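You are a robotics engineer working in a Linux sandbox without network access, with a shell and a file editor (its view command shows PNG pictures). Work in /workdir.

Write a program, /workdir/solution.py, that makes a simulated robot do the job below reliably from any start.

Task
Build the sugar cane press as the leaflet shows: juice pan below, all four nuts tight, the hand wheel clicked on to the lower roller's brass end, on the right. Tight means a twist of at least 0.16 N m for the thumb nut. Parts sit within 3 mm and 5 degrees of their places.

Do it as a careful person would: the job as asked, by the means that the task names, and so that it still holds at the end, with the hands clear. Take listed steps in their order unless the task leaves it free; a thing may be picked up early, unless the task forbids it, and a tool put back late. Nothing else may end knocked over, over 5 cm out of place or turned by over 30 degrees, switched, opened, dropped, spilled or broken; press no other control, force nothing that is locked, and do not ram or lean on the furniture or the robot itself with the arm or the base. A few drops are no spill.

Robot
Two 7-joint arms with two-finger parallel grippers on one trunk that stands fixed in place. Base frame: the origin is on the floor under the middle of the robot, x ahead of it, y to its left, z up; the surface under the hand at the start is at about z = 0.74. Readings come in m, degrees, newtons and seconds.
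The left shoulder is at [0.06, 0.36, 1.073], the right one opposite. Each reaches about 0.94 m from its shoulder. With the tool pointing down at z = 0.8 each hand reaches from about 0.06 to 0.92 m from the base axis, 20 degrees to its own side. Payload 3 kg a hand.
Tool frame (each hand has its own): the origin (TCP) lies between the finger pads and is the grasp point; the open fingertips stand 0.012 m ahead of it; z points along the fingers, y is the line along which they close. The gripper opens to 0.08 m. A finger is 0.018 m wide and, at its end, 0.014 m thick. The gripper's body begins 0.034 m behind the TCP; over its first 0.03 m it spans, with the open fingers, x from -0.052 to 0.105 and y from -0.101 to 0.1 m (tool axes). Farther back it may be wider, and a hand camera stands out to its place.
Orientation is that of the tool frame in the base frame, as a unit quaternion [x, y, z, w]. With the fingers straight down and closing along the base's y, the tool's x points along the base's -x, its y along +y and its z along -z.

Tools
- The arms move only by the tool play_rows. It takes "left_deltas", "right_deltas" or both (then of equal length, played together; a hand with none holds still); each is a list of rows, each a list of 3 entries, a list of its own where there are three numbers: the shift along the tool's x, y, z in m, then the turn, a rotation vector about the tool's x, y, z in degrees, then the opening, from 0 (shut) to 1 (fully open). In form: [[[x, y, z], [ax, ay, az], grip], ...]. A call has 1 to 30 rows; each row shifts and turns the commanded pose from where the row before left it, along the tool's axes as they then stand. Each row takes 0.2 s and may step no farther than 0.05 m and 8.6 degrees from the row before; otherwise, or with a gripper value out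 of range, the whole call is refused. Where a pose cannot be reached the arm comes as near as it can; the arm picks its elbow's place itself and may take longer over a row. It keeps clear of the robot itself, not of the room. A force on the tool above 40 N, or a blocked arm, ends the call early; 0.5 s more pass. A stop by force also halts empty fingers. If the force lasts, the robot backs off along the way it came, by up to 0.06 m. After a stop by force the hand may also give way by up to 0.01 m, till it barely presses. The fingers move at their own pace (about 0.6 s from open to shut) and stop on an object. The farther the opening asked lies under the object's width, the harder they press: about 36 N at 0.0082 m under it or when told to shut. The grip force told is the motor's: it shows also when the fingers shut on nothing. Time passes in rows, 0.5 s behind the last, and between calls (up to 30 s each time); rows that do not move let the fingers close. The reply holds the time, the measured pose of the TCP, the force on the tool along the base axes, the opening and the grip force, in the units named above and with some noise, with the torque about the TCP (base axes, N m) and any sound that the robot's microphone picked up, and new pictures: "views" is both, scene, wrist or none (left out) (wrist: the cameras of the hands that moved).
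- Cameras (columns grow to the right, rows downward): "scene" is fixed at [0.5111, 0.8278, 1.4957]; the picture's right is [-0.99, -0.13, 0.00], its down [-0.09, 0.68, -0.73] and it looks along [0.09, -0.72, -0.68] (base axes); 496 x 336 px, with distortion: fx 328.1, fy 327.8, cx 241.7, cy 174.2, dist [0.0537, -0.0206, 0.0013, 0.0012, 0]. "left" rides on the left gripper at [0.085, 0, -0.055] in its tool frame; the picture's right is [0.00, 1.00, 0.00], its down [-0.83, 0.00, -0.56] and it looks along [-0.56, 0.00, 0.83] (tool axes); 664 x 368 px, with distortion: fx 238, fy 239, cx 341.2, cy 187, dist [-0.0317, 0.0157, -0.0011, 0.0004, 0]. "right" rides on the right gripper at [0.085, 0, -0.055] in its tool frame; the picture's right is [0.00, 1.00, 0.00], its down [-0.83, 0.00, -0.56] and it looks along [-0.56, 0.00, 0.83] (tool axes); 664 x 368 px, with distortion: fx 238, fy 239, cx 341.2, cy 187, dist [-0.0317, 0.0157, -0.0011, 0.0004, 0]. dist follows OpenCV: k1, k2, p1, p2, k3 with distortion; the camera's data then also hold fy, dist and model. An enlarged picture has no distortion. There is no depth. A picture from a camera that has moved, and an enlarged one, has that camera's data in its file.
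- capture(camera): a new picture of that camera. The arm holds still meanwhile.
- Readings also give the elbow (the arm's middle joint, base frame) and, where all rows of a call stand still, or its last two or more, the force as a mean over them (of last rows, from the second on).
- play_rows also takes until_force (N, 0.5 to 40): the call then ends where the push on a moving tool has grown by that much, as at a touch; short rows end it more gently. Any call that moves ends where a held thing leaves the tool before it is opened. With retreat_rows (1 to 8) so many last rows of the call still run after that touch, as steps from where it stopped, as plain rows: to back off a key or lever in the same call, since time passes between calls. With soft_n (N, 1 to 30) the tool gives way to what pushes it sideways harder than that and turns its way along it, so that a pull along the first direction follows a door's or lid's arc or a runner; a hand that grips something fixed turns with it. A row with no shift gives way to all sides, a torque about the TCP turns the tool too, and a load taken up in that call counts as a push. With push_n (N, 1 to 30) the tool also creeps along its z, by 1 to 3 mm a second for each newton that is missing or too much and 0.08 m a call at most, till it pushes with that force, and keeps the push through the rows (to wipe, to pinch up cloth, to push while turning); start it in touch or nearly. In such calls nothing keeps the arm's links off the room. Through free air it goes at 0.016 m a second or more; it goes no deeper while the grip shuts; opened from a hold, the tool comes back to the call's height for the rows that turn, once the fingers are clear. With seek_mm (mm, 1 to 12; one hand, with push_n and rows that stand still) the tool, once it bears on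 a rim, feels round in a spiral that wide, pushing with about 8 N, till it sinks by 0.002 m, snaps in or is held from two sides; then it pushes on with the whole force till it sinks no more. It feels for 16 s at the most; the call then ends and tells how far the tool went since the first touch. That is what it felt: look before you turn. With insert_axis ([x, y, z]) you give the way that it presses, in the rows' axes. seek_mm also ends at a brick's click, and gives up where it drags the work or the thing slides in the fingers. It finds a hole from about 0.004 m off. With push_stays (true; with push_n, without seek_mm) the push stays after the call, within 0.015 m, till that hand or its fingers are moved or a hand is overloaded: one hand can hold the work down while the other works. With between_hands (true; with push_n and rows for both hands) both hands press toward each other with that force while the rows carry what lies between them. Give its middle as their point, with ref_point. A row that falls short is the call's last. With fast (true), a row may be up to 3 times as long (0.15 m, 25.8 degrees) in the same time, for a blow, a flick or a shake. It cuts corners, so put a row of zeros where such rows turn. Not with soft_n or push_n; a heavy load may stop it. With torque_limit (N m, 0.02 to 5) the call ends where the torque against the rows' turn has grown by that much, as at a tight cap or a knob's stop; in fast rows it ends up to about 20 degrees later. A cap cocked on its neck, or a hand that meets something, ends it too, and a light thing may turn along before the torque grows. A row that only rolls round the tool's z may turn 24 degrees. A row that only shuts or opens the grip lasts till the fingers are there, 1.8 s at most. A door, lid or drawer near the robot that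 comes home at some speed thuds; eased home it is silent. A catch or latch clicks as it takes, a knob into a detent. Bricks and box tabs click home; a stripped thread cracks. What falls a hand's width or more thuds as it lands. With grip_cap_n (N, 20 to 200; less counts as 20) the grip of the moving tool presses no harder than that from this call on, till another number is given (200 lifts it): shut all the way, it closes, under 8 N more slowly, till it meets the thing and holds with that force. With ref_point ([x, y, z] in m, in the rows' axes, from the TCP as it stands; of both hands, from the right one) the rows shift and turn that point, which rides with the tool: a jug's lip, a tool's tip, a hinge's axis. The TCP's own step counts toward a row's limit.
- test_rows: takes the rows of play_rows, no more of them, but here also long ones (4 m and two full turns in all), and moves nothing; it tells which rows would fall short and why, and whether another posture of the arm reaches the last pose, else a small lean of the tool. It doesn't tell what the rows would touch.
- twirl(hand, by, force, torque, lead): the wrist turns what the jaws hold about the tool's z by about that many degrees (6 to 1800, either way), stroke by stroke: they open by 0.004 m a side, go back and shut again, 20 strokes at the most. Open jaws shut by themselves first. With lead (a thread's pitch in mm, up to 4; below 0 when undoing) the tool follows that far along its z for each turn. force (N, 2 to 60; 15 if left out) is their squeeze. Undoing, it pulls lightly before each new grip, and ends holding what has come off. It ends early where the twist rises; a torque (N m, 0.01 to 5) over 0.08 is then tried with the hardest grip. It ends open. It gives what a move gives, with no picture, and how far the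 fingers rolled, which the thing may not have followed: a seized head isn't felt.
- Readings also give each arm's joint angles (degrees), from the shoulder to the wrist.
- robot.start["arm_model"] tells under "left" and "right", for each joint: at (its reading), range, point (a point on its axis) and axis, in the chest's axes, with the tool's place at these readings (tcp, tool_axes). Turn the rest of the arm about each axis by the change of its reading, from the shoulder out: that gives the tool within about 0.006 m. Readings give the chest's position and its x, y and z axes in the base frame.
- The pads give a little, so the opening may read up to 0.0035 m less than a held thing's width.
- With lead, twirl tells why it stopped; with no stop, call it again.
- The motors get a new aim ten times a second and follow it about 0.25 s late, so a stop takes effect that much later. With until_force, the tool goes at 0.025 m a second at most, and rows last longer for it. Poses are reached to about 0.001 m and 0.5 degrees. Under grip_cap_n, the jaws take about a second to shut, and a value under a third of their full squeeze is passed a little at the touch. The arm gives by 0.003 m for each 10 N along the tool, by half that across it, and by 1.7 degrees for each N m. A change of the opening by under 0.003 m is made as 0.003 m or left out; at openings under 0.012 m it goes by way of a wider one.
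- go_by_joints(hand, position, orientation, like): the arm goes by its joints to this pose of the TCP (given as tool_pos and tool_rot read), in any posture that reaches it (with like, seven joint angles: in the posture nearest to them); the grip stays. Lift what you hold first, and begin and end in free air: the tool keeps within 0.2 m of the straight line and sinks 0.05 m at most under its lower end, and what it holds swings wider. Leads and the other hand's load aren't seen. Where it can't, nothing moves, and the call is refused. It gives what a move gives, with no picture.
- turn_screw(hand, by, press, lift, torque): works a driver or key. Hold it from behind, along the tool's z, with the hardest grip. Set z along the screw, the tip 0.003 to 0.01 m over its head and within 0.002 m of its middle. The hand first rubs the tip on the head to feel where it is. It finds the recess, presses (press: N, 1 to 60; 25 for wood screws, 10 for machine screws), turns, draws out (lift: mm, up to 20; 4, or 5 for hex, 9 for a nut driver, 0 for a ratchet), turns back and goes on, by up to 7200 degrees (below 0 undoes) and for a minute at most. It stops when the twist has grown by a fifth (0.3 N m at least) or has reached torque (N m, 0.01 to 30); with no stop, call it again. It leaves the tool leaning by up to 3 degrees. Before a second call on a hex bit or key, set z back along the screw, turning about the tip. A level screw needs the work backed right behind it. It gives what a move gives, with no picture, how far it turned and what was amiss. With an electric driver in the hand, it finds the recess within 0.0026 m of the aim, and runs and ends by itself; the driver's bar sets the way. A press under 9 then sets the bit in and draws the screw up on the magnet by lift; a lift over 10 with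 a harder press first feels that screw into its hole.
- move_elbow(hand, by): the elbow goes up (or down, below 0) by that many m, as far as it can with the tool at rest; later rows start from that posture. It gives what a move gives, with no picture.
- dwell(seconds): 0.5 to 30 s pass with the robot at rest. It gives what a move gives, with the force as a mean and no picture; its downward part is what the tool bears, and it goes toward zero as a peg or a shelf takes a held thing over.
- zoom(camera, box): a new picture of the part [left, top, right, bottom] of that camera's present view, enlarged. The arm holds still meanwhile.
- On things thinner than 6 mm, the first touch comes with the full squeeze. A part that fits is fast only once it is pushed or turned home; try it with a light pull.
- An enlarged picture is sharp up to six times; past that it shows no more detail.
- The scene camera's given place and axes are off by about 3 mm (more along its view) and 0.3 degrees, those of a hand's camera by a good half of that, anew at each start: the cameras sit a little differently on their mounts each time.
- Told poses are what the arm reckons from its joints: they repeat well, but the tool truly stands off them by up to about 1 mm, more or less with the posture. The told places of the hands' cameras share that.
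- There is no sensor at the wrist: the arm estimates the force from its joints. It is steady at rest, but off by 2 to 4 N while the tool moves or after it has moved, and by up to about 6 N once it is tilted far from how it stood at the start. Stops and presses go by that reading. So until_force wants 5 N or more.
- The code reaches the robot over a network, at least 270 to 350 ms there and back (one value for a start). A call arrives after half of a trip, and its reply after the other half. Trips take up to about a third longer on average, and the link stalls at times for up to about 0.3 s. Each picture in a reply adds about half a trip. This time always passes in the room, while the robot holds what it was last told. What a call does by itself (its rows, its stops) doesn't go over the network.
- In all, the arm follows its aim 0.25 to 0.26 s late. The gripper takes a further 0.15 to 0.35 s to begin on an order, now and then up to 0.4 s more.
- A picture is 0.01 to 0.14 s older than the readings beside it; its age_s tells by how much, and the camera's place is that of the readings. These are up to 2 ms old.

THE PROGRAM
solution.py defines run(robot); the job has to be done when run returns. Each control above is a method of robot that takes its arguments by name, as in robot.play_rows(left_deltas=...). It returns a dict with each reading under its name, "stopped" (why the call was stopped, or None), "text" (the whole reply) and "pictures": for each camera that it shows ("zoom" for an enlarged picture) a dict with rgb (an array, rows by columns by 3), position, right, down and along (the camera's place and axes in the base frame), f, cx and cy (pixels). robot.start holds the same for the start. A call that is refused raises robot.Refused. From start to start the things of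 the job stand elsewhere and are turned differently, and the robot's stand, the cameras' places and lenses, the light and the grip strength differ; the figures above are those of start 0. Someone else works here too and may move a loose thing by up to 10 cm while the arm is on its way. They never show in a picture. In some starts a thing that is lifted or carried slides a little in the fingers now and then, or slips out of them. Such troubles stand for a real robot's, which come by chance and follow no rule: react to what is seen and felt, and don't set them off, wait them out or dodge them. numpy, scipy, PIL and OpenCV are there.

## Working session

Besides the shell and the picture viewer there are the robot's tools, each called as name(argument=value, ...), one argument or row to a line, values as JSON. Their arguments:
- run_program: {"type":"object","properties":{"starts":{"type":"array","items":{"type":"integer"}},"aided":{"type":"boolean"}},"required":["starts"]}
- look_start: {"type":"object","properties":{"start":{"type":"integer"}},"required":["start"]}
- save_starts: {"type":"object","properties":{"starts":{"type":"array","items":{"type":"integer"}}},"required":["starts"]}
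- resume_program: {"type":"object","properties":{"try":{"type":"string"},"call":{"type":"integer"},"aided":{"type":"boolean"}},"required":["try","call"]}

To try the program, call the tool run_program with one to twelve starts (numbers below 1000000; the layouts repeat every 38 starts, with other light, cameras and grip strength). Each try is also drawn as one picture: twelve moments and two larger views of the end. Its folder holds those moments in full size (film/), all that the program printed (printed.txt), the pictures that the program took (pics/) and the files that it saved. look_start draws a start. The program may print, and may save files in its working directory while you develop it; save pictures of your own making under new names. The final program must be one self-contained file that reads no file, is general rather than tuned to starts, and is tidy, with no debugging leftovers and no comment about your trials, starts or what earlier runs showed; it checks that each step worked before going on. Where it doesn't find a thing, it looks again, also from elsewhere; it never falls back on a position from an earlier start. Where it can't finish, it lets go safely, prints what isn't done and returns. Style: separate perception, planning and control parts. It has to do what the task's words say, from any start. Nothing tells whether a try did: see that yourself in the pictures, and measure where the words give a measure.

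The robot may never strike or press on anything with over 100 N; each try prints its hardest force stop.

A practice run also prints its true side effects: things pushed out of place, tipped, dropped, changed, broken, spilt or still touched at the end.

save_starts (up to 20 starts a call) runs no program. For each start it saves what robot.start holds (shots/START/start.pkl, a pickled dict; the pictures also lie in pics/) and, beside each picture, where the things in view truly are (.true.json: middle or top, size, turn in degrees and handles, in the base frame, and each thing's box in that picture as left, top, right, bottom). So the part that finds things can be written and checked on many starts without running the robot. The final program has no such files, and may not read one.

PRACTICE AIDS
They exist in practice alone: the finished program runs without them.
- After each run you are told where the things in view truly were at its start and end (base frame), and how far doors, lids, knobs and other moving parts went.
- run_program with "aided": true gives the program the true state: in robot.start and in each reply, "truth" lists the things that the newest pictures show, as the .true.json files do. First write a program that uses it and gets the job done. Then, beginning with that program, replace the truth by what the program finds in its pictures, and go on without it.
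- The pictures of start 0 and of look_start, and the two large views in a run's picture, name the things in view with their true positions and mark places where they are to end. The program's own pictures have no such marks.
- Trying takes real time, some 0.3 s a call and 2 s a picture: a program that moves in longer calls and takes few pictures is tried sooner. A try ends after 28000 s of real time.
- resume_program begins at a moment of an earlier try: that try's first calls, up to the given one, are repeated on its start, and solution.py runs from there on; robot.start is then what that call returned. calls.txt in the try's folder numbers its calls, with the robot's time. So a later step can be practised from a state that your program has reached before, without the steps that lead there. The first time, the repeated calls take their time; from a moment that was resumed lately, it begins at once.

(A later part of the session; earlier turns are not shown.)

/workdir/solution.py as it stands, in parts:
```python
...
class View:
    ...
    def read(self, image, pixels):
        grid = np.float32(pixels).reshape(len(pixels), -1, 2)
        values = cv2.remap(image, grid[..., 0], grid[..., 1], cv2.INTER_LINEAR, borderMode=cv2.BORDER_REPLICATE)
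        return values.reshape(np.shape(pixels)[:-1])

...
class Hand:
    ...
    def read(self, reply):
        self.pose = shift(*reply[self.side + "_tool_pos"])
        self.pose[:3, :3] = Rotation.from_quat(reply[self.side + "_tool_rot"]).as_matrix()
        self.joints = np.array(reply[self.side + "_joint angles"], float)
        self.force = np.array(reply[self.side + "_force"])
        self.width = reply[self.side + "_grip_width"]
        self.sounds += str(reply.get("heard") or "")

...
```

```bash
cd /workdir; cat dev/build.sh; ls dev runs | head -100; wc -l src/*
```

```text
#!/bin/bash
# build.sh [extra dev file]: src -> solution.py
cd /workdir; cat src/[a-z]_*.py > dev/lib.py; cat src/[a-z]_*.py "$@" > solution.py
dev:
all.sh
build.sh
cal_frame.py
cal_frame2.py
cal_parts.py
colstat.py
drops.py
dt.py
eng0.py
ev.sh
full.py
full.sh
hooks.py
lastpics.py
layouts.pkl
layouts.py
lg.sh
lib.py
mk.sh
mon.sh
mont.py
pic.py
probe_drag.py
probe_lib.py
reg.py
resume.sh
rp.py
solution_v1.py
st.py
t_bias.py
t_bias2.py
t_calwheel.py
t_det.py
t_diag.py
t_fit030.py
t_held030.py
t_lens.py
t_plan.py
t_plan2.py
t_plan3.py
t_seat.py
t_turn.py
t_wheel.py
t_why.py
top.py
vt.py
vw.py
wrap.py

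runs:
002_start1
004_start8
005_start8
006_start8
007_start8
008_start40
008_start43
008_start48
008_start53
008_start66
008_start72
009_start0
010_start0
011_start0
011_start21
011_start9
012_start0
012_start2
013_start0
014_start0
015_start0
016_start0
017_start0
018_start0
019_start0
020_start0
021_start0
022_start0
023_start0
024_start0
025_start0
026_start0
027_start38
027_start41
027_start45
027_start47
027_start52
027_start59
028_start41
028_start45
028_start47
028_start52
029_start52
030_start101
030_start103
030_start105
030_start107
030_start111
030_start112
    99 src/a_geometry.py
   222 src/b_parts.py
   549 src/c_perception.py
   806 src/d_planning.py
   169 src/e_control.py
   566 src/f_job.py
  2411 total
```

```bash
cd /workdir; dev/build.sh; cp solution.py dev/solution_v2.py; python -c "import ast;ast.parse(open('solution.py').read())"; python -m pyflakes solution.py 2>/dev/null | head; diff <(cat dev/solution_v1.py) solution.py | wc -l
```

```text
197
```

run_program(
  starts=[238,248,249,232,246,212,213,214,215,216,217,218],
  aided=false,
)

```text
start 238: the program ran to its end; ended at 1351 s after 360 calls; force stops 0; side effects: none; picture: runs/039_start238/film.png
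truly, at the start (base frame, m): juice pan middle [0.788, -0.218, 0.755], turned -63.0 degrees; bottom bearing middle [0.56, 0.194, 0.751], turned 2.0 degrees; bottom bearing middle [0.718, 0.471, 0.751], turned -173.0 degrees; spacer bearing middle [0.624, 0.419, 0.765], turned 66.0 degrees; spacer bearing middle [0.642, 0.148, 0.765], turned 56.0 degrees; clamp bearing middle [0.633, 0.499, 0.756], turned -82.0 degrees; clamp bearing middle [0.639, 0.267, 0.756], turned -122.0 degrees; drive roller middle [0.83, 0.373, 0.77], turned -179.0 degrees; plain roller middle [0.91, 0.387, 0.77], turned -179.0 degrees; thumb nut middle [0.613, 0.074, 0.748], turned 179.0 degrees; thumb nut middle [0.663, 0.05, 0.748], turned 27.0 degrees; thumb nut middle [0.636, -0.029, 0.748], turned -4.0 degrees; thumb nut middle [0.626, -0.187, 0.748], turned -83.0 degrees; hand wheel middle [0.796, -0.068, 0.805], turned 123.0 degrees; wheel holder middle [0.794, -0.065, 0.757], turned -57.0 degrees
truly, at the end (base frame, m): juice pan middle [0.806, 0.141, 0.767], turned -90.0 degrees; bottom bearing middle [0.808, 0.203, 0.821], turned 90.0 degrees; bottom bearing middle [0.808, 0.077, 0.821], turned -90.0 degrees; spacer bearing middle [0.808, 0.077, 0.857], turned -90.0 degrees; spacer bearing middle [0.808, 0.203, 0.857], turned -90.0 degrees; clamp bearing middle [0.807, 0.203, 0.898], turned -90.0 degrees; clamp bearing middle [0.808, 0.077, 0.898], turned 90.0 degrees; drive roller middle [0.808, 0.127, 0.832], turned 0.0 degrees; plain roller middle [0.807, 0.142, 0.882], turned -180.0 degrees; thumb nut middle [0.837, 0.202, 0.923], turned -164.0 degrees; thumb nut middle [0.837, 0.078, 0.923], turned 30.0 degrees; thumb nut middle [0.777, 0.078, 0.923], turned 11.0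 degrees; thumb nut middle [0.777, 0.202, 0.923], turned -59.0 degrees; hand wheel middle [0.809, 0.043, 0.831], turned 3.0 degrees
The press is built.

start 248: the program ran to its end; ended at 1609 s after 457 calls; force stops 0; side effects: none; picture: runs/039_start248/film.png
truly, at the start (base frame, m): juice pan middle [0.814, -0.41, 0.755], turned -84.0 degrees; bottom bearing middle [0.606, 0.176, 0.751], turned 179.0 degrees; bottom bearing middle [0.82, 0.078, 0.751], turned 108.0 degrees; spacer bearing middle [0.488, 0.212, 0.765], turned -175.0 degrees; spacer bearing middle [0.585, 0.099, 0.765], turned -82.0 degrees; clamp bearing middle [0.552, 0.308, 0.756], turned -131.0 degrees; clamp bearing middle [0.524, -0.031, 0.756], turned 22.0 degrees; drive roller middle [0.715, 0.203, 0.77], turned -180.0 degrees; plain roller middle [0.795, 0.216, 0.77], turned -180.0 degrees; thumb nut middle [0.587, -0.207, 0.748], turned -128.0 degrees; thumb nut middle [0.723, -0.199, 0.748], turned 141.0 degrees; thumb nut middle [0.602, -0.341, 0.748], turned 154.0 degrees; thumb nut middle [0.54, -0.283, 0.748], turned 63.0 degrees; hand wheel middle [0.707, -0.29, 0.805], turned 112.0 degrees; roller rest middle [0.753, 0.216, 0.748], turned -90.0 degrees; leaflet middle [0.998, 0.019, 0.873], turned -86.0 degrees
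truly, at the end (base frame, m): juice pan middle [0.707, -0.06, 0.767], turned -90.0 degrees; bottom bearing middle [0.708, -0.123, 0.821], turned -90.0 degrees; bottom bearing middle [0.708, 0.003, 0.821], turned 90.0 degrees; spacer bearing middle [0.708, 0.003, 0.857], turned -90.0 degrees; spacer bearing middle [0.708, -0.123, 0.857], turned -90.0 degrees; clamp bearing middle [0.708, 0.003, 0.898], turned -90.0 degrees; clamp bearing middle [0.708, -0.123, 0.898], turned 90.0 degrees; drive roller middle [0.707, -0.073, 0.832], turned 180.0 degrees; plain roller middle [0.708, -0.058, 0.882], turned -180.0 degrees; thumb nut middle [0.737, -0.122, 0.923], turned -126.0 degrees; thumb nut middle [0.677, 0.002, 0.923], turned -157.0 degrees; thumb nut middle [0.737, 0.002, 0.923], turned 157.0 degrees; thumb nut middle [0.677, -0.122, 0.923], turned 66.0 degrees; hand wheel middle [0.707, -0.157, 0.831], turned 174.0 degrees; clay lid middle [0.522, 0.66, 0.757], turned -90.0 degrees; clay lid middle [0.522, 0.75, 0.757], turned -90.0 degrees
Trouble: the thumb nut slipped.
The press is built.

start 249: the program ran to its end; ended at 1322 s after 364 calls; force stops 0; side effects: none; picture: runs/039_start249/film.png
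truly, at the start (base frame, m): juice pan middle [0.625, -0.252, 0.755], turned 60.0 degrees; bottom bearing middle [0.554, 0.533, 0.751], turned -132.0 degrees; bottom bearing middle [0.486, 0.375, 0.751], turned 132.0 degrees; spacer bearing middle [0.495, 0.272, 0.765], turned 14.0 degrees; spacer bearing middle [0.438, 0.098, 0.765], turned -175.0 degrees; clamp bearing middle [0.499, -0.031, 0.756], turned 82.0 degrees; clamp bearing middle [0.769, 0.235, 0.756], turned 22.0 degrees; drive roller middle [0.632, 0.364, 0.77], turned -176.0 degrees; plain roller middle [0.711, 0.384, 0.77], turned -176.0 degrees; thumb nut middle [0.705, -0.01, 0.748], turned -167.0 degrees; thumb nut middle [0.59, -0.063, 0.748], turned 71.0 degrees; thumb nut middle [0.566, -0.131, 0.748], turned 98.0 degrees; thumb nut middle [0.474, -0.199, 0.748], turned 102.0 degrees; hand wheel middle [0.696, -0.104, 0.805], turned 107.0 degrees; wheel holder middle [0.695, -0.1, 0.757], turned -73.0 degrees; roller rest middle [0.669, 0.38, 0.748], turned -85.0 degrees
truly, at the end (base frame, m): juice pan middle [0.655, 0.141, 0.767], turned 90.0 degrees; bottom bearing middle [0.658, 0.203, 0.821], turned 90.0 degrees; bottom bearing middle [0.658, 0.077, 0.821], turned 90.0 degrees; spacer bearing middle [0.658, 0.203, 0.857], turned 90.0 degrees; spacer bearing middle [0.658, 0.077, 0.857], turned -90.0 degrees; clamp bearing middle [0.658, 0.077, 0.898], turned 90.0 degrees; clamp bearing middle [0.658, 0.202, 0.898], turned -90.0 degrees; drive roller middle [0.658, 0.127, 0.832], turned -180.0 degrees; plain roller middle [0.658, 0.142, 0.882], turned 180.0 degrees; thumb nut middle [0.627, 0.202, 0.923], turned -112.0 degrees; thumb nut middle [0.687, 0.202, 0.923], turned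 97.0 degrees; thumb nut middle [0.687, 0.078, 0.923], turned 112.0 degrees; thumb nut middle [0.627, 0.078, 0.923], turned 112.0 degrees; hand wheel middle [0.658, 0.043, 0.831], turned 180.0 degrees; clay lid middle [0.472, 0.86, 0.757], turned -90.0 degrees; clay lid middle [0.562, 0.79, 0.757], turned -90.0 degrees
The press is built.

start 232: the program ran to its end; ended at 1404 s after 381 calls; force stops 0; side effects: none; picture: runs/039_start232/film.png
truly, at the start (base frame, m): juice pan middle [0.731, -0.249, 0.755], turned -94.0 degrees; bottom bearing middle [0.438, 0.298, 0.751], turned 27.0 degrees; bottom bearing middle [0.618, 0.59, 0.751], turned -82.0 degrees; spacer bearing middle [0.542, 0.35, 0.765], turned -52.0 degrees; spacer bearing middle [0.68, 0.482, 0.765], turned 91.0 degrees; clamp bearing middle [0.5, 0.16, 0.756], turned 35.0 degrees; clamp bearing middle [0.626, 0.206, 0.756], turned -64.0 degrees; drive roller middle [0.629, 0.337, 0.77], turned 180.0 degrees; plain roller middle [0.709, 0.35, 0.77], turned 180.0 degrees; thumb nut middle [0.52, 0.016, 0.748], turned 119.0 degrees; thumb nut middle [0.556, -0.194, 0.748], turned 75.0 degrees; thumb nut middle [0.478, -0.133, 0.748], turned -38.0 degrees; thumb nut middle [0.593, -0.25, 0.748], turned -31.0 degrees; hand wheel middle [0.667, -0.121, 0.805], turned 117.0 degrees; roller rest middle [0.667, 0.35, 0.748], turned -90.0 degrees; wheel holder middle [0.665, -0.117, 0.757], turned -63.0 degrees
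truly, at the end (base frame, m): juice pan middle [0.656, 0.09, 0.767], turned -90.0 degrees; bottom bearing middle [0.657, 0.153, 0.821], turned 90.0 degrees; bottom bearing middle [0.658, 0.027, 0.821], turned 90.0 degrees; spacer bearing middle [0.658, 0.027, 0.857], turned -90.0 degrees; spacer bearing middle [0.657, 0.153, 0.857], turned 90.0 degrees; clamp bearing middle [0.658, 0.027, 0.898], turned 90.0 degrees; clamp bearing middle [0.656, 0.152, 0.898], turned 90.0 degrees; drive roller middle [0.658, 0.077, 0.832], turned -180.0 degrees; plain roller middle [0.658, 0.092, 0.882], turned -179.0 degrees; thumb nut middle [0.687, 0.152, 0.923], turned 139.0 degrees; thumb nut middle [0.627, 0.028, 0.923], turned 95.0 degrees; thumb nut middle [0.687, 0.028, 0.923], turned -23.0 degrees; thumb nut middle [0.627, 0.152, 0.923], turned 21.0 degrees; hand wheel middle [0.658, -0.007, 0.831], turned 180.0 degrees; clay lid middle [0.472, 0.81, 0.757], turned -90.0 degrees; clay lid middle [0.562, 0.74, 0.757], turned -90.0 degrees
Trouble: the juice pan is not where it was.
The press is built.

start 246: the program ran to its end; ended at 1526 s after 416 calls; force stops 0; side effects: none; picture: runs/039_start246/film.png
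truly, at the start (base frame, m): juice pan middle [0.749, -0.406, 0.755], turned -3.0 degrees; bottom bearing middle [0.661, 0.205, 0.751], turned 89.0 degrees; bottom bearing middle [0.747, 0.377, 0.751], turned 47.0 degrees; spacer bearing middle [0.578, 0.274, 0.765], turned -105.0 degrees; spacer bearing middle [0.587, 0.122, 0.765], turned -91.0 degrees; clamp bearing middle [0.601, -0.107, 0.756], turned 111.0 degrees; clamp bearing middle [0.574, -0.014, 0.756], turned -74.0 degrees; drive roller middle [0.791, 0.205, 0.77], turned -162.0 degrees; plain roller middle [0.863, 0.243, 0.77], turned -162.0 degrees; thumb nut middle [0.623, -0.185, 0.748], turned -129.0 degrees; thumb nut middle [0.551, -0.194, 0.748], turned 118.0 degrees; thumb nut middle [0.645, -0.245, 0.748], turned 159.0 degrees; thumb nut middle [0.566, -0.268, 0.748], turned -116.0 degrees; hand wheel middle [0.767, -0.269, 0.805], turned 90.0 degrees
truly, at the end (base frame, m): juice pan middle [0.757, -0.06, 0.767], turned -90.0 degrees; bottom bearing middle [0.758, -0.123, 0.821], turned -90.0 degrees; bottom bearing middle [0.758, 0.003, 0.821], turned 90.0 degrees; spacer bearing middle [0.757, -0.123, 0.857], turned 90.0 degrees; spacer bearing middle [0.758, 0.003, 0.857], turned 90.0 degrees; clamp bearing middle [0.757, -0.122, 0.898], turned 90.0 degrees; clamp bearing middle [0.758, 0.003, 0.898], turned -90.0 degrees; drive roller middle [0.758, -0.073, 0.832], turned 0.0 degrees; plain roller middle [0.758, -0.058, 0.882], turned 180.0 degrees; thumb nut middle [0.727, -0.122, 0.923], turned -113.0 degrees; thumb nut middle [0.787, 0.002, 0.923], turned 110.0 degrees; thumb nut middle [0.787, -0.122, 0.923], turned 158.0 degrees; thumb nut middle [0.727, 0.002, 0.923],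 turned -96.0 degrees; hand wheel middle [0.758, -0.158, 0.831], turned 178.0 degrees; clay lid middle [0.572, 0.66, 0.757], turned -90.0 degrees; clay lid middle [0.572, 0.75, 0.757], turned -90.0 degrees
Trouble: the spacer bearing slipped.
Trouble: the robot refused an order: it found no way there; nothing moved.
The press is built.

start 212: the program ran to its end; ended at 1556 s after 495 calls; force stops 0; side effects: none; picture: runs/039_start212/film.png
truly, at the start (base frame, m): juice pan middle [0.813, -0.256, 0.755], turned 106.0 degrees; bottom bearing middle [0.746, 0.212, 0.751], turned 91.0 degrees; bottom bearing middle [0.523, 0.275, 0.751], turned 108.0 degrees; spacer bearing middle [0.536, 0.383, 0.765], turned 0.0 degrees; spacer bearing middle [0.464, 0.114, 0.765], turned -100.0 degrees; clamp bearing middle [0.466, 0.047, 0.756], turned 96.0 degrees; clamp bearing middle [0.666, -0.048, 0.756], turned 92.0 degrees; drive roller middle [0.635, 0.292, 0.77], turned -163.0 degrees; plain roller middle [0.708, 0.327, 0.77], turned -163.0 degrees; thumb nut middle [0.538, -0.039, 0.748], turned -55.0 degrees; thumb nut middle [0.424, -0.015, 0.748], turned 23.0 degrees; thumb nut middle [0.496, -0.15, 0.748], turned 102.0 degrees; thumb nut middle [0.516, -0.223, 0.748], turned -153.0 degrees; hand wheel middle [0.644, -0.125, 0.805], turned 77.0 degrees; wheel holder middle [0.645, -0.121, 0.757], turned -103.0 degrees; roller rest middle [0.668, 0.315, 0.748], turned -73.0 degrees
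truly, at the end (base frame, m): juice pan middle [0.644, 0.089, 0.771], turned 90.0 degrees; bottom bearing middle [0.657, 0.153, 0.821], turned 90.0 degrees; bottom bearing middle [0.657, 0.027, 0.821], turned 90.0 degrees; spacer bearing middle [0.658, 0.153, 0.857], turned -90.0 degrees; spacer bearing middle [0.657, 0.027, 0.857], turned -90.0 degrees; clamp bearing middle [0.657, 0.027, 0.898], turned 90.0 degrees; clamp bearing middle [0.658, 0.153, 0.898], turned -90.0 degrees; drive roller middle [0.657, 0.078, 0.832], turned 180.0 degrees; plain roller middle [0.658, 0.091, 0.882], turned 180.0 degrees; thumb nut middle [0.687, 0.028, 0.923], turned -50.0 degrees; thumb nut middle [0.627, 0.028, 0.923], turned 126.0 degrees; thumb nut middle [0.687, 0.152, 0.923], turned -112.0 degrees; hand wheel middle [0.657, -0.007, 0.831], turned 2.0 degrees; clay lid middle [0.472, 0.81, 0.757], turned -90.0 degrees; clay lid middle [0.562, 0.74, 0.757], turned -90.0 degrees; clay lid middle [0.472, 0.9, 0.757], turned -90.0 degrees
Trouble: the juice pan slipped.
The press is built.

start 213: the program ran to its end; ended at 1377 s after 383 calls; force stops 0; side effects: none; picture: runs/039_start213/film.png
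truly, at the start (base frame, m): juice pan middle [0.576, -0.236, 0.755], turned -15.0 degrees; bottom bearing middle [0.71, 0.433, 0.751], turned -125.0 degrees; bottom bearing middle [0.445, 0.341, 0.751], turned -96.0 degrees; spacer bearing middle [0.422, 0.41, 0.765], turned 106.0 degrees; spacer bearing middle [0.671, 0.268, 0.765], turned 179.0 degrees; clamp bearing middle [0.412, 0.151, 0.756], turned -118.0 degrees; clamp bearing middle [0.526, -0.014, 0.756], turned -118.0 degrees; drive roller middle [0.541, 0.388, 0.77], turned -176.0 degrees; plain roller middle [0.62, 0.406, 0.77], turned -176.0 degrees; thumb nut middle [0.427, 0.074, 0.748], turned 42.0 degrees; thumb nut middle [0.456, -0.132, 0.748], turned 99.0 degrees; thumb nut middle [0.511, -0.092, 0.748], turned -3.0 degrees; thumb nut middle [0.461, -0.25, 0.748], turned 86.0 degrees; hand wheel middle [0.699, -0.058, 0.805], turned 112.0 degrees; roller rest middle [0.578, 0.403, 0.748], turned -86.0 degrees
truly, at the end (base frame, m): juice pan middle [0.607, 0.141, 0.767], turned -90.0 degrees; bottom bearing middle [0.608, 0.077, 0.821], turned -90.0 degrees; bottom bearing middle [0.608, 0.203, 0.821], turned -90.0 degrees; spacer bearing middle [0.608, 0.077, 0.857], turned 90.0 degrees; spacer bearing middle [0.608, 0.203, 0.857], turned 90.0 degrees; clamp bearing middle [0.607, 0.077, 0.898], turned -90.0 degrees; clamp bearing middle [0.608, 0.203, 0.898], turned -90.0 degrees; drive roller middle [0.608, 0.127, 0.832], turned 180.0 degrees; plain roller middle [0.608, 0.142, 0.882], turned 180.0 degrees; thumb nut middle [0.637, 0.078, 0.923], turned 23.0 degrees; thumb nut middle [0.637, 0.202, 0.923], turned 139.0 degrees; thumb nut middle [0.577, 0.078, 0.923], turned 23.0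 degrees; thumb nut middle [0.577, 0.202, 0.923], turned 119.0 degrees; hand wheel middle [0.608, 0.043, 0.831], turned 18.0 degrees; clay lid middle [0.512, 0.79, 0.757], turned -90.0 degrees; clay lid middle [0.422, 0.86, 0.757], turned -90.0 degrees
The press is built.

start 214: the program ran to its end; ended at 1369 s after 399 calls; force stops 0; side effects: none; picture: runs/039_start214/film.png
truly, at the start (base frame, m): juice pan middle [0.634, -0.244, 0.755], turned -29.0 degrees; bottom bearing middle [0.572, 0.557, 0.751], turned 91.0 degrees; bottom bearing middle [0.603, 0.393, 0.751], turned -116.0 degrees; spacer bearing middle [0.586, 0.467, 0.765], turned 75.0 degrees; spacer bearing middle [0.476, 0.174, 0.765], turned -121.0 degrees; clamp bearing middle [0.473, 0.323, 0.756], turned 63.0 degrees; clamp bearing middle [0.604, 0.302, 0.756], turned -102.0 degrees; drive roller middle [0.697, 0.309, 0.77], turned 174.0 degrees; plain roller middle [0.778, 0.313, 0.77], turned 174.0 degrees; thumb nut middle [0.528, 0.087, 0.748], turned 171.0 degrees; thumb nut middle [0.467, 0.045, 0.748], turned 40.0 degrees; thumb nut middle [0.5, -0.022, 0.748], turned 36.0 degrees; thumb nut middle [0.45, -0.127, 0.748], turned 125.0 degrees; hand wheel middle [0.602, -0.091, 0.805], turned 80.0 degrees; wheel holder middle [0.602, -0.088, 0.757], turned -100.0 degrees; roller rest middle [0.736, 0.318, 0.748], turned -96.0 degrees
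truly, at the end (base frame, m): juice pan middle [0.656, 0.14, 0.767], turned -90.0 degrees; bottom bearing middle [0.658, 0.203, 0.821], turned -90.0 degrees; bottom bearing middle [0.658, 0.077, 0.821], turned 90.0 degrees; spacer bearing middle [0.657, 0.203, 0.857], turned 90.0 degrees; spacer bearing middle [0.658, 0.077, 0.857], turned -90.0 degrees; clamp bearing middle [0.658, 0.202, 0.898], turned 90.0 degrees; clamp bearing middle [0.657, 0.077, 0.898], turned -90.0 degrees; drive roller middle [0.657, 0.127, 0.832], turned 180.0 degrees; plain roller middle [0.658, 0.141, 0.882], turned -180.0 degrees; thumb nut middle [0.627, 0.078, 0.923], turned 176.0 degrees; thumb nut middle [0.627, 0.202, 0.923], turned 67.0 degrees; thumb nut middle [0.687, 0.078, 0.923], turned 53.0 degrees; thumb nut middle [0.687, 0.202, 0.923], turned 158.0 degrees; hand wheel middle [0.657, 0.043, 0.831], turned 177.0 degrees; clay lid middle [0.472, 0.86, 0.757], turned -90.0 degrees; clay lid middle [0.562, 0.79, 0.757], turned -90.0 degrees
Trouble: the fingers missed the juice pan.
Trouble: the bottom bearing slipped.
Trouble: the thumb nut slipped.
The press is built.

start 215: the program ran to its end; ended at 1301 s after 344 calls; force stops 0; side effects: none; picture: runs/039_start215/film.png
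truly, at the start (base frame, m): juice pan middle [0.757, -0.417, 0.755], turned -88.0 degrees; bottom bearing middle [0.565, 0.247, 0.751], turned -47.0 degrees; bottom bearing middle [0.591, 0.152, 0.751], turned 111.0 degrees; spacer bearing middle [0.652, 0.347, 0.765], turned 96.0 degrees; spacer bearing middle [0.575, 0.085, 0.765], turned -90.0 degrees; clamp bearing middle [0.636, -0.243, 0.756], turned 169.0 degrees; clamp bearing middle [0.598, 0.001, 0.756], turned -55.0 degrees; drive roller middle [0.747, 0.22, 0.77], turned -170.0 degrees; plain roller middle [0.823, 0.246, 0.77], turned -170.0 degrees; thumb nut middle [0.62, -0.142, 0.748], turned 61.0 degrees; thumb nut middle [0.542, -0.235, 0.748], turned -109.0 degrees; thumb nut middle [0.571, -0.326, 0.748], turned 176.0 degrees; thumb nut middle [0.616, -0.398, 0.748], turned -95.0 degrees; hand wheel middle [0.753, -0.29, 0.805], turned 59.0 degrees; roller rest middle [0.782, 0.239, 0.748], turned -80.0 degrees
truly, at the end (base frame, m): juice pan middle [0.758, -0.061, 0.767], turned -91.0 degrees; bottom bearing middle [0.756, -0.123, 0.821], turned -90.0 degrees; bottom bearing middle [0.757, 0.002, 0.821], turned -90.0 degrees; spacer bearing middle [0.757, 0.002, 0.857], turned -90.0 degrees; spacer bearing middle [0.757, -0.123, 0.857], turned -90.0 degrees; clamp bearing middle [0.757, 0.002, 0.898], turned -90.0 degrees; clamp bearing middle [0.756, -0.123, 0.898], turned -90.0 degrees; drive roller middle [0.756, -0.073, 0.832], turned 0.0 degrees; plain roller middle [0.757, -0.059, 0.882], turned -1.0 degrees; thumb nut middle [0.787, -0.122, 0.923], turned 67.0 degrees; thumb nut middle [0.787, 0.002, 0.923], turned -80.0 degrees; thumb nut middle [0.727, 0.002, 0.923], turned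 -165.0 degrees; thumb nut middle [0.727, -0.122, 0.923], turned -68.0 degrees; hand wheel middle [0.756, -0.158, 0.831], turned 1.0 degrees; clay lid middle [0.572, 0.66, 0.757], turned -90.0 degrees; clay lid middle [0.572, 0.75, 0.757], turned -90.0 degrees
Trouble: the juice pan is not where it was.
The press is built.

start 216: the program ran to its end; ended at 1381 s after 376 calls; force stops 0; side effects: none; picture: runs/039_start216/film.png
truly, at the start (base frame, m): juice pan middle [0.603, -0.282, 0.755], turned -66.0 degrees; bottom bearing middle [0.597, 0.226, 0.751], turned 89.0 degrees; bottom bearing middle [0.465, 0.191, 0.751], turned 119.0 degrees; spacer bearing middle [0.521, 0.078, 0.765], turned 23.0 degrees; spacer bearing middle [0.504, 0.458, 0.765], turned 147.0 degrees; clamp bearing middle [0.775, 0.176, 0.756], turned 9.0 degrees; clamp bearing middle [0.448, 0.065, 0.756], turned -22.0 degrees; drive roller middle [0.646, 0.368, 0.77], turned 174.0 degrees; plain roller middle [0.727, 0.373, 0.77], turned 174.0 degrees; thumb nut middle [0.483, -0.015, 0.748], turned 114.0 degrees; thumb nut middle [0.677, -0.125, 0.748], turned 168.0 degrees; thumb nut middle [0.451, -0.085, 0.748], turned -104.0 degrees; thumb nut middle [0.437, -0.176, 0.748], turned 104.0 degrees; hand wheel middle [0.78, -0.108, 0.805], turned 104.0 degrees
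truly, at the end (base frame, m): juice pan middle [0.655, 0.092, 0.767], turned 90.0 degrees; bottom bearing middle [0.657, 0.027, 0.821], turned 90.0 degrees; bottom bearing middle [0.657, 0.153, 0.821], turned 90.0 degrees; spacer bearing middle [0.657, 0.153, 0.857], turned 90.0 degrees; spacer bearing middle [0.657, 0.027, 0.857], turned 90.0 degrees; clamp bearing middle [0.657, 0.153, 0.898], turned -90.0 degrees; clamp bearing middle [0.657, 0.027, 0.898], turned -90.0 degrees; drive roller middle [0.657, 0.078, 0.832], turned -180.0 degrees; plain roller middle [0.657, 0.092, 0.882], turned 180.0 degrees; thumb nut middle [0.627, 0.028, 0.923], turned 123.0 degrees; thumb nut middle [0.627, 0.152, 0.923], turned -159.0 degrees; thumb nut middle [0.687, 0.028, 0.923], turned -82.0 degrees; thumb nut middle [0.687, 0.152, 0.923], turned 145.0 degrees; hand wheel middle [0.657, -0.006, 0.831], turned 180.0 degrees; clay lid middle [0.472, 0.81, 0.757], turned -90.0 degrees; clay lid middle [0.562, 0.74, 0.757], turned -90.0 degrees
The press is built.

start 217: the program ran to its end; ended at 1264 s after 331 calls; force stops 0; side effects: none; picture: runs/039_start217/film.png
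truly, at the start (base frame, m): juice pan middle [0.66, -0.413, 0.755], turned 115.0 degrees; bottom bearing middle [0.464, 0.271, 0.751], turned 127.0 degrees; bottom bearing middle [0.501, 0.363, 0.751], turned -12.0 degrees; spacer bearing middle [0.546, -0.263, 0.765], turned -157.0 degrees; spacer bearing middle [0.55, 0.11, 0.765], turned -116.0 degrees; clamp bearing middle [0.571, 0.239, 0.756], turned -118.0 degrees; clamp bearing middle [0.465, 0.157, 0.756], turned -11.0 degrees; drive roller middle [0.664, 0.201, 0.77], turned -178.0 degrees; plain roller middle [0.743, 0.217, 0.77], turned -178.0 degrees; thumb nut middle [0.504, -0.12, 0.748], turned 12.0 degrees; thumb nut middle [0.466, -0.195, 0.748], turned 8.0 degrees; thumb nut middle [0.468, -0.27, 0.748], turned -2.0 degrees; thumb nut middle [0.49, -0.386, 0.748], turned -120.0 degrees; hand wheel middle [0.652, -0.226, 0.805], turned 63.0 degrees; wheel holder middle [0.654, -0.222, 0.757], turned -117.0 degrees
truly, at the end (base frame, m): juice pan middle [0.658, -0.059, 0.767], turned 90.0 degrees; bottom bearing middle [0.657, -0.123, 0.821], turned 90.0 degrees; bottom bearing middle [0.657, 0.003, 0.821], turned -90.0 degrees; spacer bearing middle [0.657, 0.003, 0.857], turned -90.0 degrees; spacer bearing middle [0.657, -0.123, 0.857], turned -90.0 degrees; clamp bearing middle [0.657, 0.002, 0.898], turned -91.0 degrees; clamp bearing middle [0.657, -0.123, 0.898], turned -90.0 degrees; drive roller middle [0.656, -0.073, 0.832], turned -180.0 degrees; plain roller middle [0.657, -0.059, 0.882], turned -180.0 degrees; thumb nut middle [0.687, -0.122, 0.923], turned 8.0 degrees; thumb nut middle [0.687, 0.002, 0.923], turned 32.0 degrees; thumb nut middle [0.627, -0.122, 0.923],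 turned 8.0 degrees; thumb nut middle [0.627, 0.002, 0.923], turned -79.0 degrees; hand wheel middle [0.657, -0.157, 0.831], turned 1.0 degrees; clay lid middle [0.472, 0.66, 0.757], turned -90.0 degrees; clay lid middle [0.472, 0.75, 0.757], turned -90.0 degrees
The press is built.

start 218: the program ran to its end; ended at 1350 s after 378 calls; force stops 0; side effects: none; picture: runs/039_start218/film.png
truly, at the start (base frame, m): juice pan middle [0.597, -0.314, 0.755], turned 5.0 degrees; bottom bearing middle [0.447, 0.492, 0.751], turned -13.0 degrees; bottom bearing middle [0.437, 0.125, 0.751], turned 129.0 degrees; spacer bearing middle [0.484, 0.259, 0.765], turned -155.0 degrees; spacer bearing middle [0.575, 0.162, 0.765], turned -84.0 degrees; clamp bearing middle [0.454, 0.031, 0.756], turned 54.0 degrees; clamp bearing middle [0.359, 0.072, 0.756], turned -2.0 degrees; drive roller middle [0.631, 0.294, 0.77], turned 152.0 degrees; plain roller middle [0.708, 0.269, 0.77], turned 152.0 degrees; thumb nut middle [0.497, -0.064, 0.748], turned 136.0 degrees; thumb nut middle [0.489, -0.186, 0.748], turned -51.0 degrees; thumb nut middle [0.409, -0.172, 0.748], turned 21.0 degrees; thumb nut middle [0.446, -0.277, 0.748], turned 142.0 degrees; hand wheel middle [0.662, -0.181, 0.805], turned 89.0 degrees; roller rest middle [0.671, 0.288, 0.748], turned -118.0 degrees; wheel holder middle [0.662, -0.177, 0.757], turned -91.0 degrees
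truly, at the end (base frame, m): juice pan middle [0.606, 0.039, 0.767], turned -90.0 degrees; bottom bearing middle [0.607, 0.103, 0.821], turned -90.0 degrees; bottom bearing middle [0.608, -0.023, 0.821], turned 90.0 degrees; spacer bearing middle [0.607, -0.023, 0.857], turned -90.0 degrees; spacer bearing middle [0.607, 0.103, 0.857], turned -90.0 degrees; clamp bearing middle [0.607, -0.022, 0.898], turned 90.0 degrees; clamp bearing middle [0.607, 0.103, 0.898], turned -90.0 degrees; drive roller middle [0.607, 0.028, 0.832], turned 180.0 degrees; plain roller middle [0.608, 0.042, 0.882], turned 180.0 degrees; thumb nut middle [0.637, -0.022, 0.923], turned 125.0 degrees; thumb nut middle [0.637, 0.102, 0.923], turned -24.0 degrees; thumb nut middle [0.577, -0.022, 0.923], turned 46.0 degrees; thumb nut middle [0.577, 0.102, 0.923], turned 171.0 degrees; hand wheel middle [0.607, -0.056, 0.831], turned 1.0 degrees; clay lid middle [0.422, 0.76, 0.757], turned -90.0 degrees; clay lid middle [0.512, 0.69, 0.757], turned -90.0 degrees
Trouble: the bottom bearing has shifted in the fingers.
Trouble: the fingers missed the bottom bearing.
The press is built.
```

```bash
cd /workdir; ls runs/039_start212 | head -20; ls runs/039_start212/pics | wc -l; cat runs/039_start212/printed.txt; sed -n 1,140p runs/039_start212/calls.txt | cut -c1-150
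```

```text
calls.txt
film
film.png
pics
printed.txt
solution.py
194
Trouble: the juice pan slipped.
The press is built.
1 0.2 s test_rows
2 4.7 s play_rows
3 5.1 s test_rows
4 10.7 s play_rows
5 11.0 s zoom
6 11.7 s test_rows
7 13.7 s play_rows
8 15.0 s dwell
9 15.3 s zoom
10 15.8 s test_rows
11 19.6 s play_rows
12 20.8 s dwell
13 21.1 s zoom
14 21.7 s test_rows
15 24.9 s play_rows
16 26.2 s dwell
17 26.5 s zoom
18 27.2 s test_rows
19 32.8 s play_rows
20 33.1 s zoom
21 33.6 s test_rows
22 36.3 s play_rows
23 36.6 s zoom
24 37.1 s test_rows
25 41.6 s play_rows
26 42.0 s test_rows
27 47.8 s play_rows
28 49.1 s dwell
29 49.4 s zoom
30 49.9 s test_rows
31 54.5 s play_rows
32 55.8 s dwell
33 56.1 s zoom
34 56.6 s test_rows
35 61.0 s play_rows
36 62.3 s dwell
37 62.6 s zoom
38 63.2 s test_rows
39 70.0 s play_rows
40 70.3 s zoom
41 70.8 s test_rows
42 73.4 s play_rows
43 73.7 s zoom
44 82.7 s test_rows
45 85.9 s play_rows
46 86.2 s zoom
47 87.6 s play_rows
48 90.2 s play_rows
49 91.6 s play_rows
50 93.2 s play_rows
51 93.6 s test_rows
52 98.0 s play_rows
53 99.0 s play_rows
54 101.2 s play_rows
55 106.9 s play_rows
56 107.2 s test_rows
57 112.3 s play_rows
58 112.6 s test_rows
59 117.2 s play_rows
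60 117.6 s zoom
61 118.4 s test_rows
62 122.8 s play_rows
63 123.3 s test_rows
64 127.8 s play_rows
65 128.1 s zoom
66 128.7 s test_rows
67 131.3 s play_rows
68 131.6 s zoom
69 132.5 s test_rows
70 135.1 s play_rows
71 135.4 s zoom
72 135.9 s test_rows
73 138.5 s play_rows
74 138.8 s zoom
75 139.7 s test_rows
76 143.5 s play_rows
77 143.8 s test_rows
78 148.2 s play_rows
79 148.5 s zoom
80 149.1 s test_rows
81 151.7 s play_rows
82 152.0 s zoom
83 152.9 s test_rows
84 157.3 s play_rows
85 157.7 s test_rows
86 161.7 s play_rows
87 162.0 s zoom
88 162.6 s test_rows
89 166.0 s play_rows
90 166.3 s zoom
91 167.1 s test_rows
92 169.8 s play_rows
93 170.1 s zoom
94 170.7 s test_rows
95 173.3 s play_rows
96 173.6 s zoom
97 174.3 s test_rows
98 178.2 s play_rows
99 178.5 s test_rows
100 182.3 s play_rows
101 182.6 s zoom
102 183.2 s test_rows
103 190.1 s play_rows
104 192.7 s play_rows
105 193.1 s zoom
106 194.0 s test_rows
107 200.8 s play_rows
108 204.0 s play_rows
109 204.2 s zoom
110 204.9 s test_rows
111 207.5 s play_rows
112 207.8 s zoom
113 208.7 s test_rows
114 213.4 s play_rows
115 213.9 s test_rows
116 217.8 s play_rows
117 218.1 s zoom
118 218.7 s test_rows
119 222.1 s play_rows
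120 222.4 s zoom
121 223.2 s test_rows
122 230.0 s play_rows
123 231.4 s play_rows
124 231.7 s zoom
125 232.4 s test_rows
126 234.4 s play_rows
127 234.7 s zoom
128 235.3 s test_rows
129 239.3 s play_rows
130 239.6 s test_rows
131 244.0 s play_rows
132 244.3 s zoom
133 244.9 s test_rows
134 247.6 s play_rows
135 247.9 s zoom
136 248.6 s test_rows
137 251.2 s play_rows
138 251.5 s zoom
139 252.1 s test_rows
140 254.7 s play_rows
```

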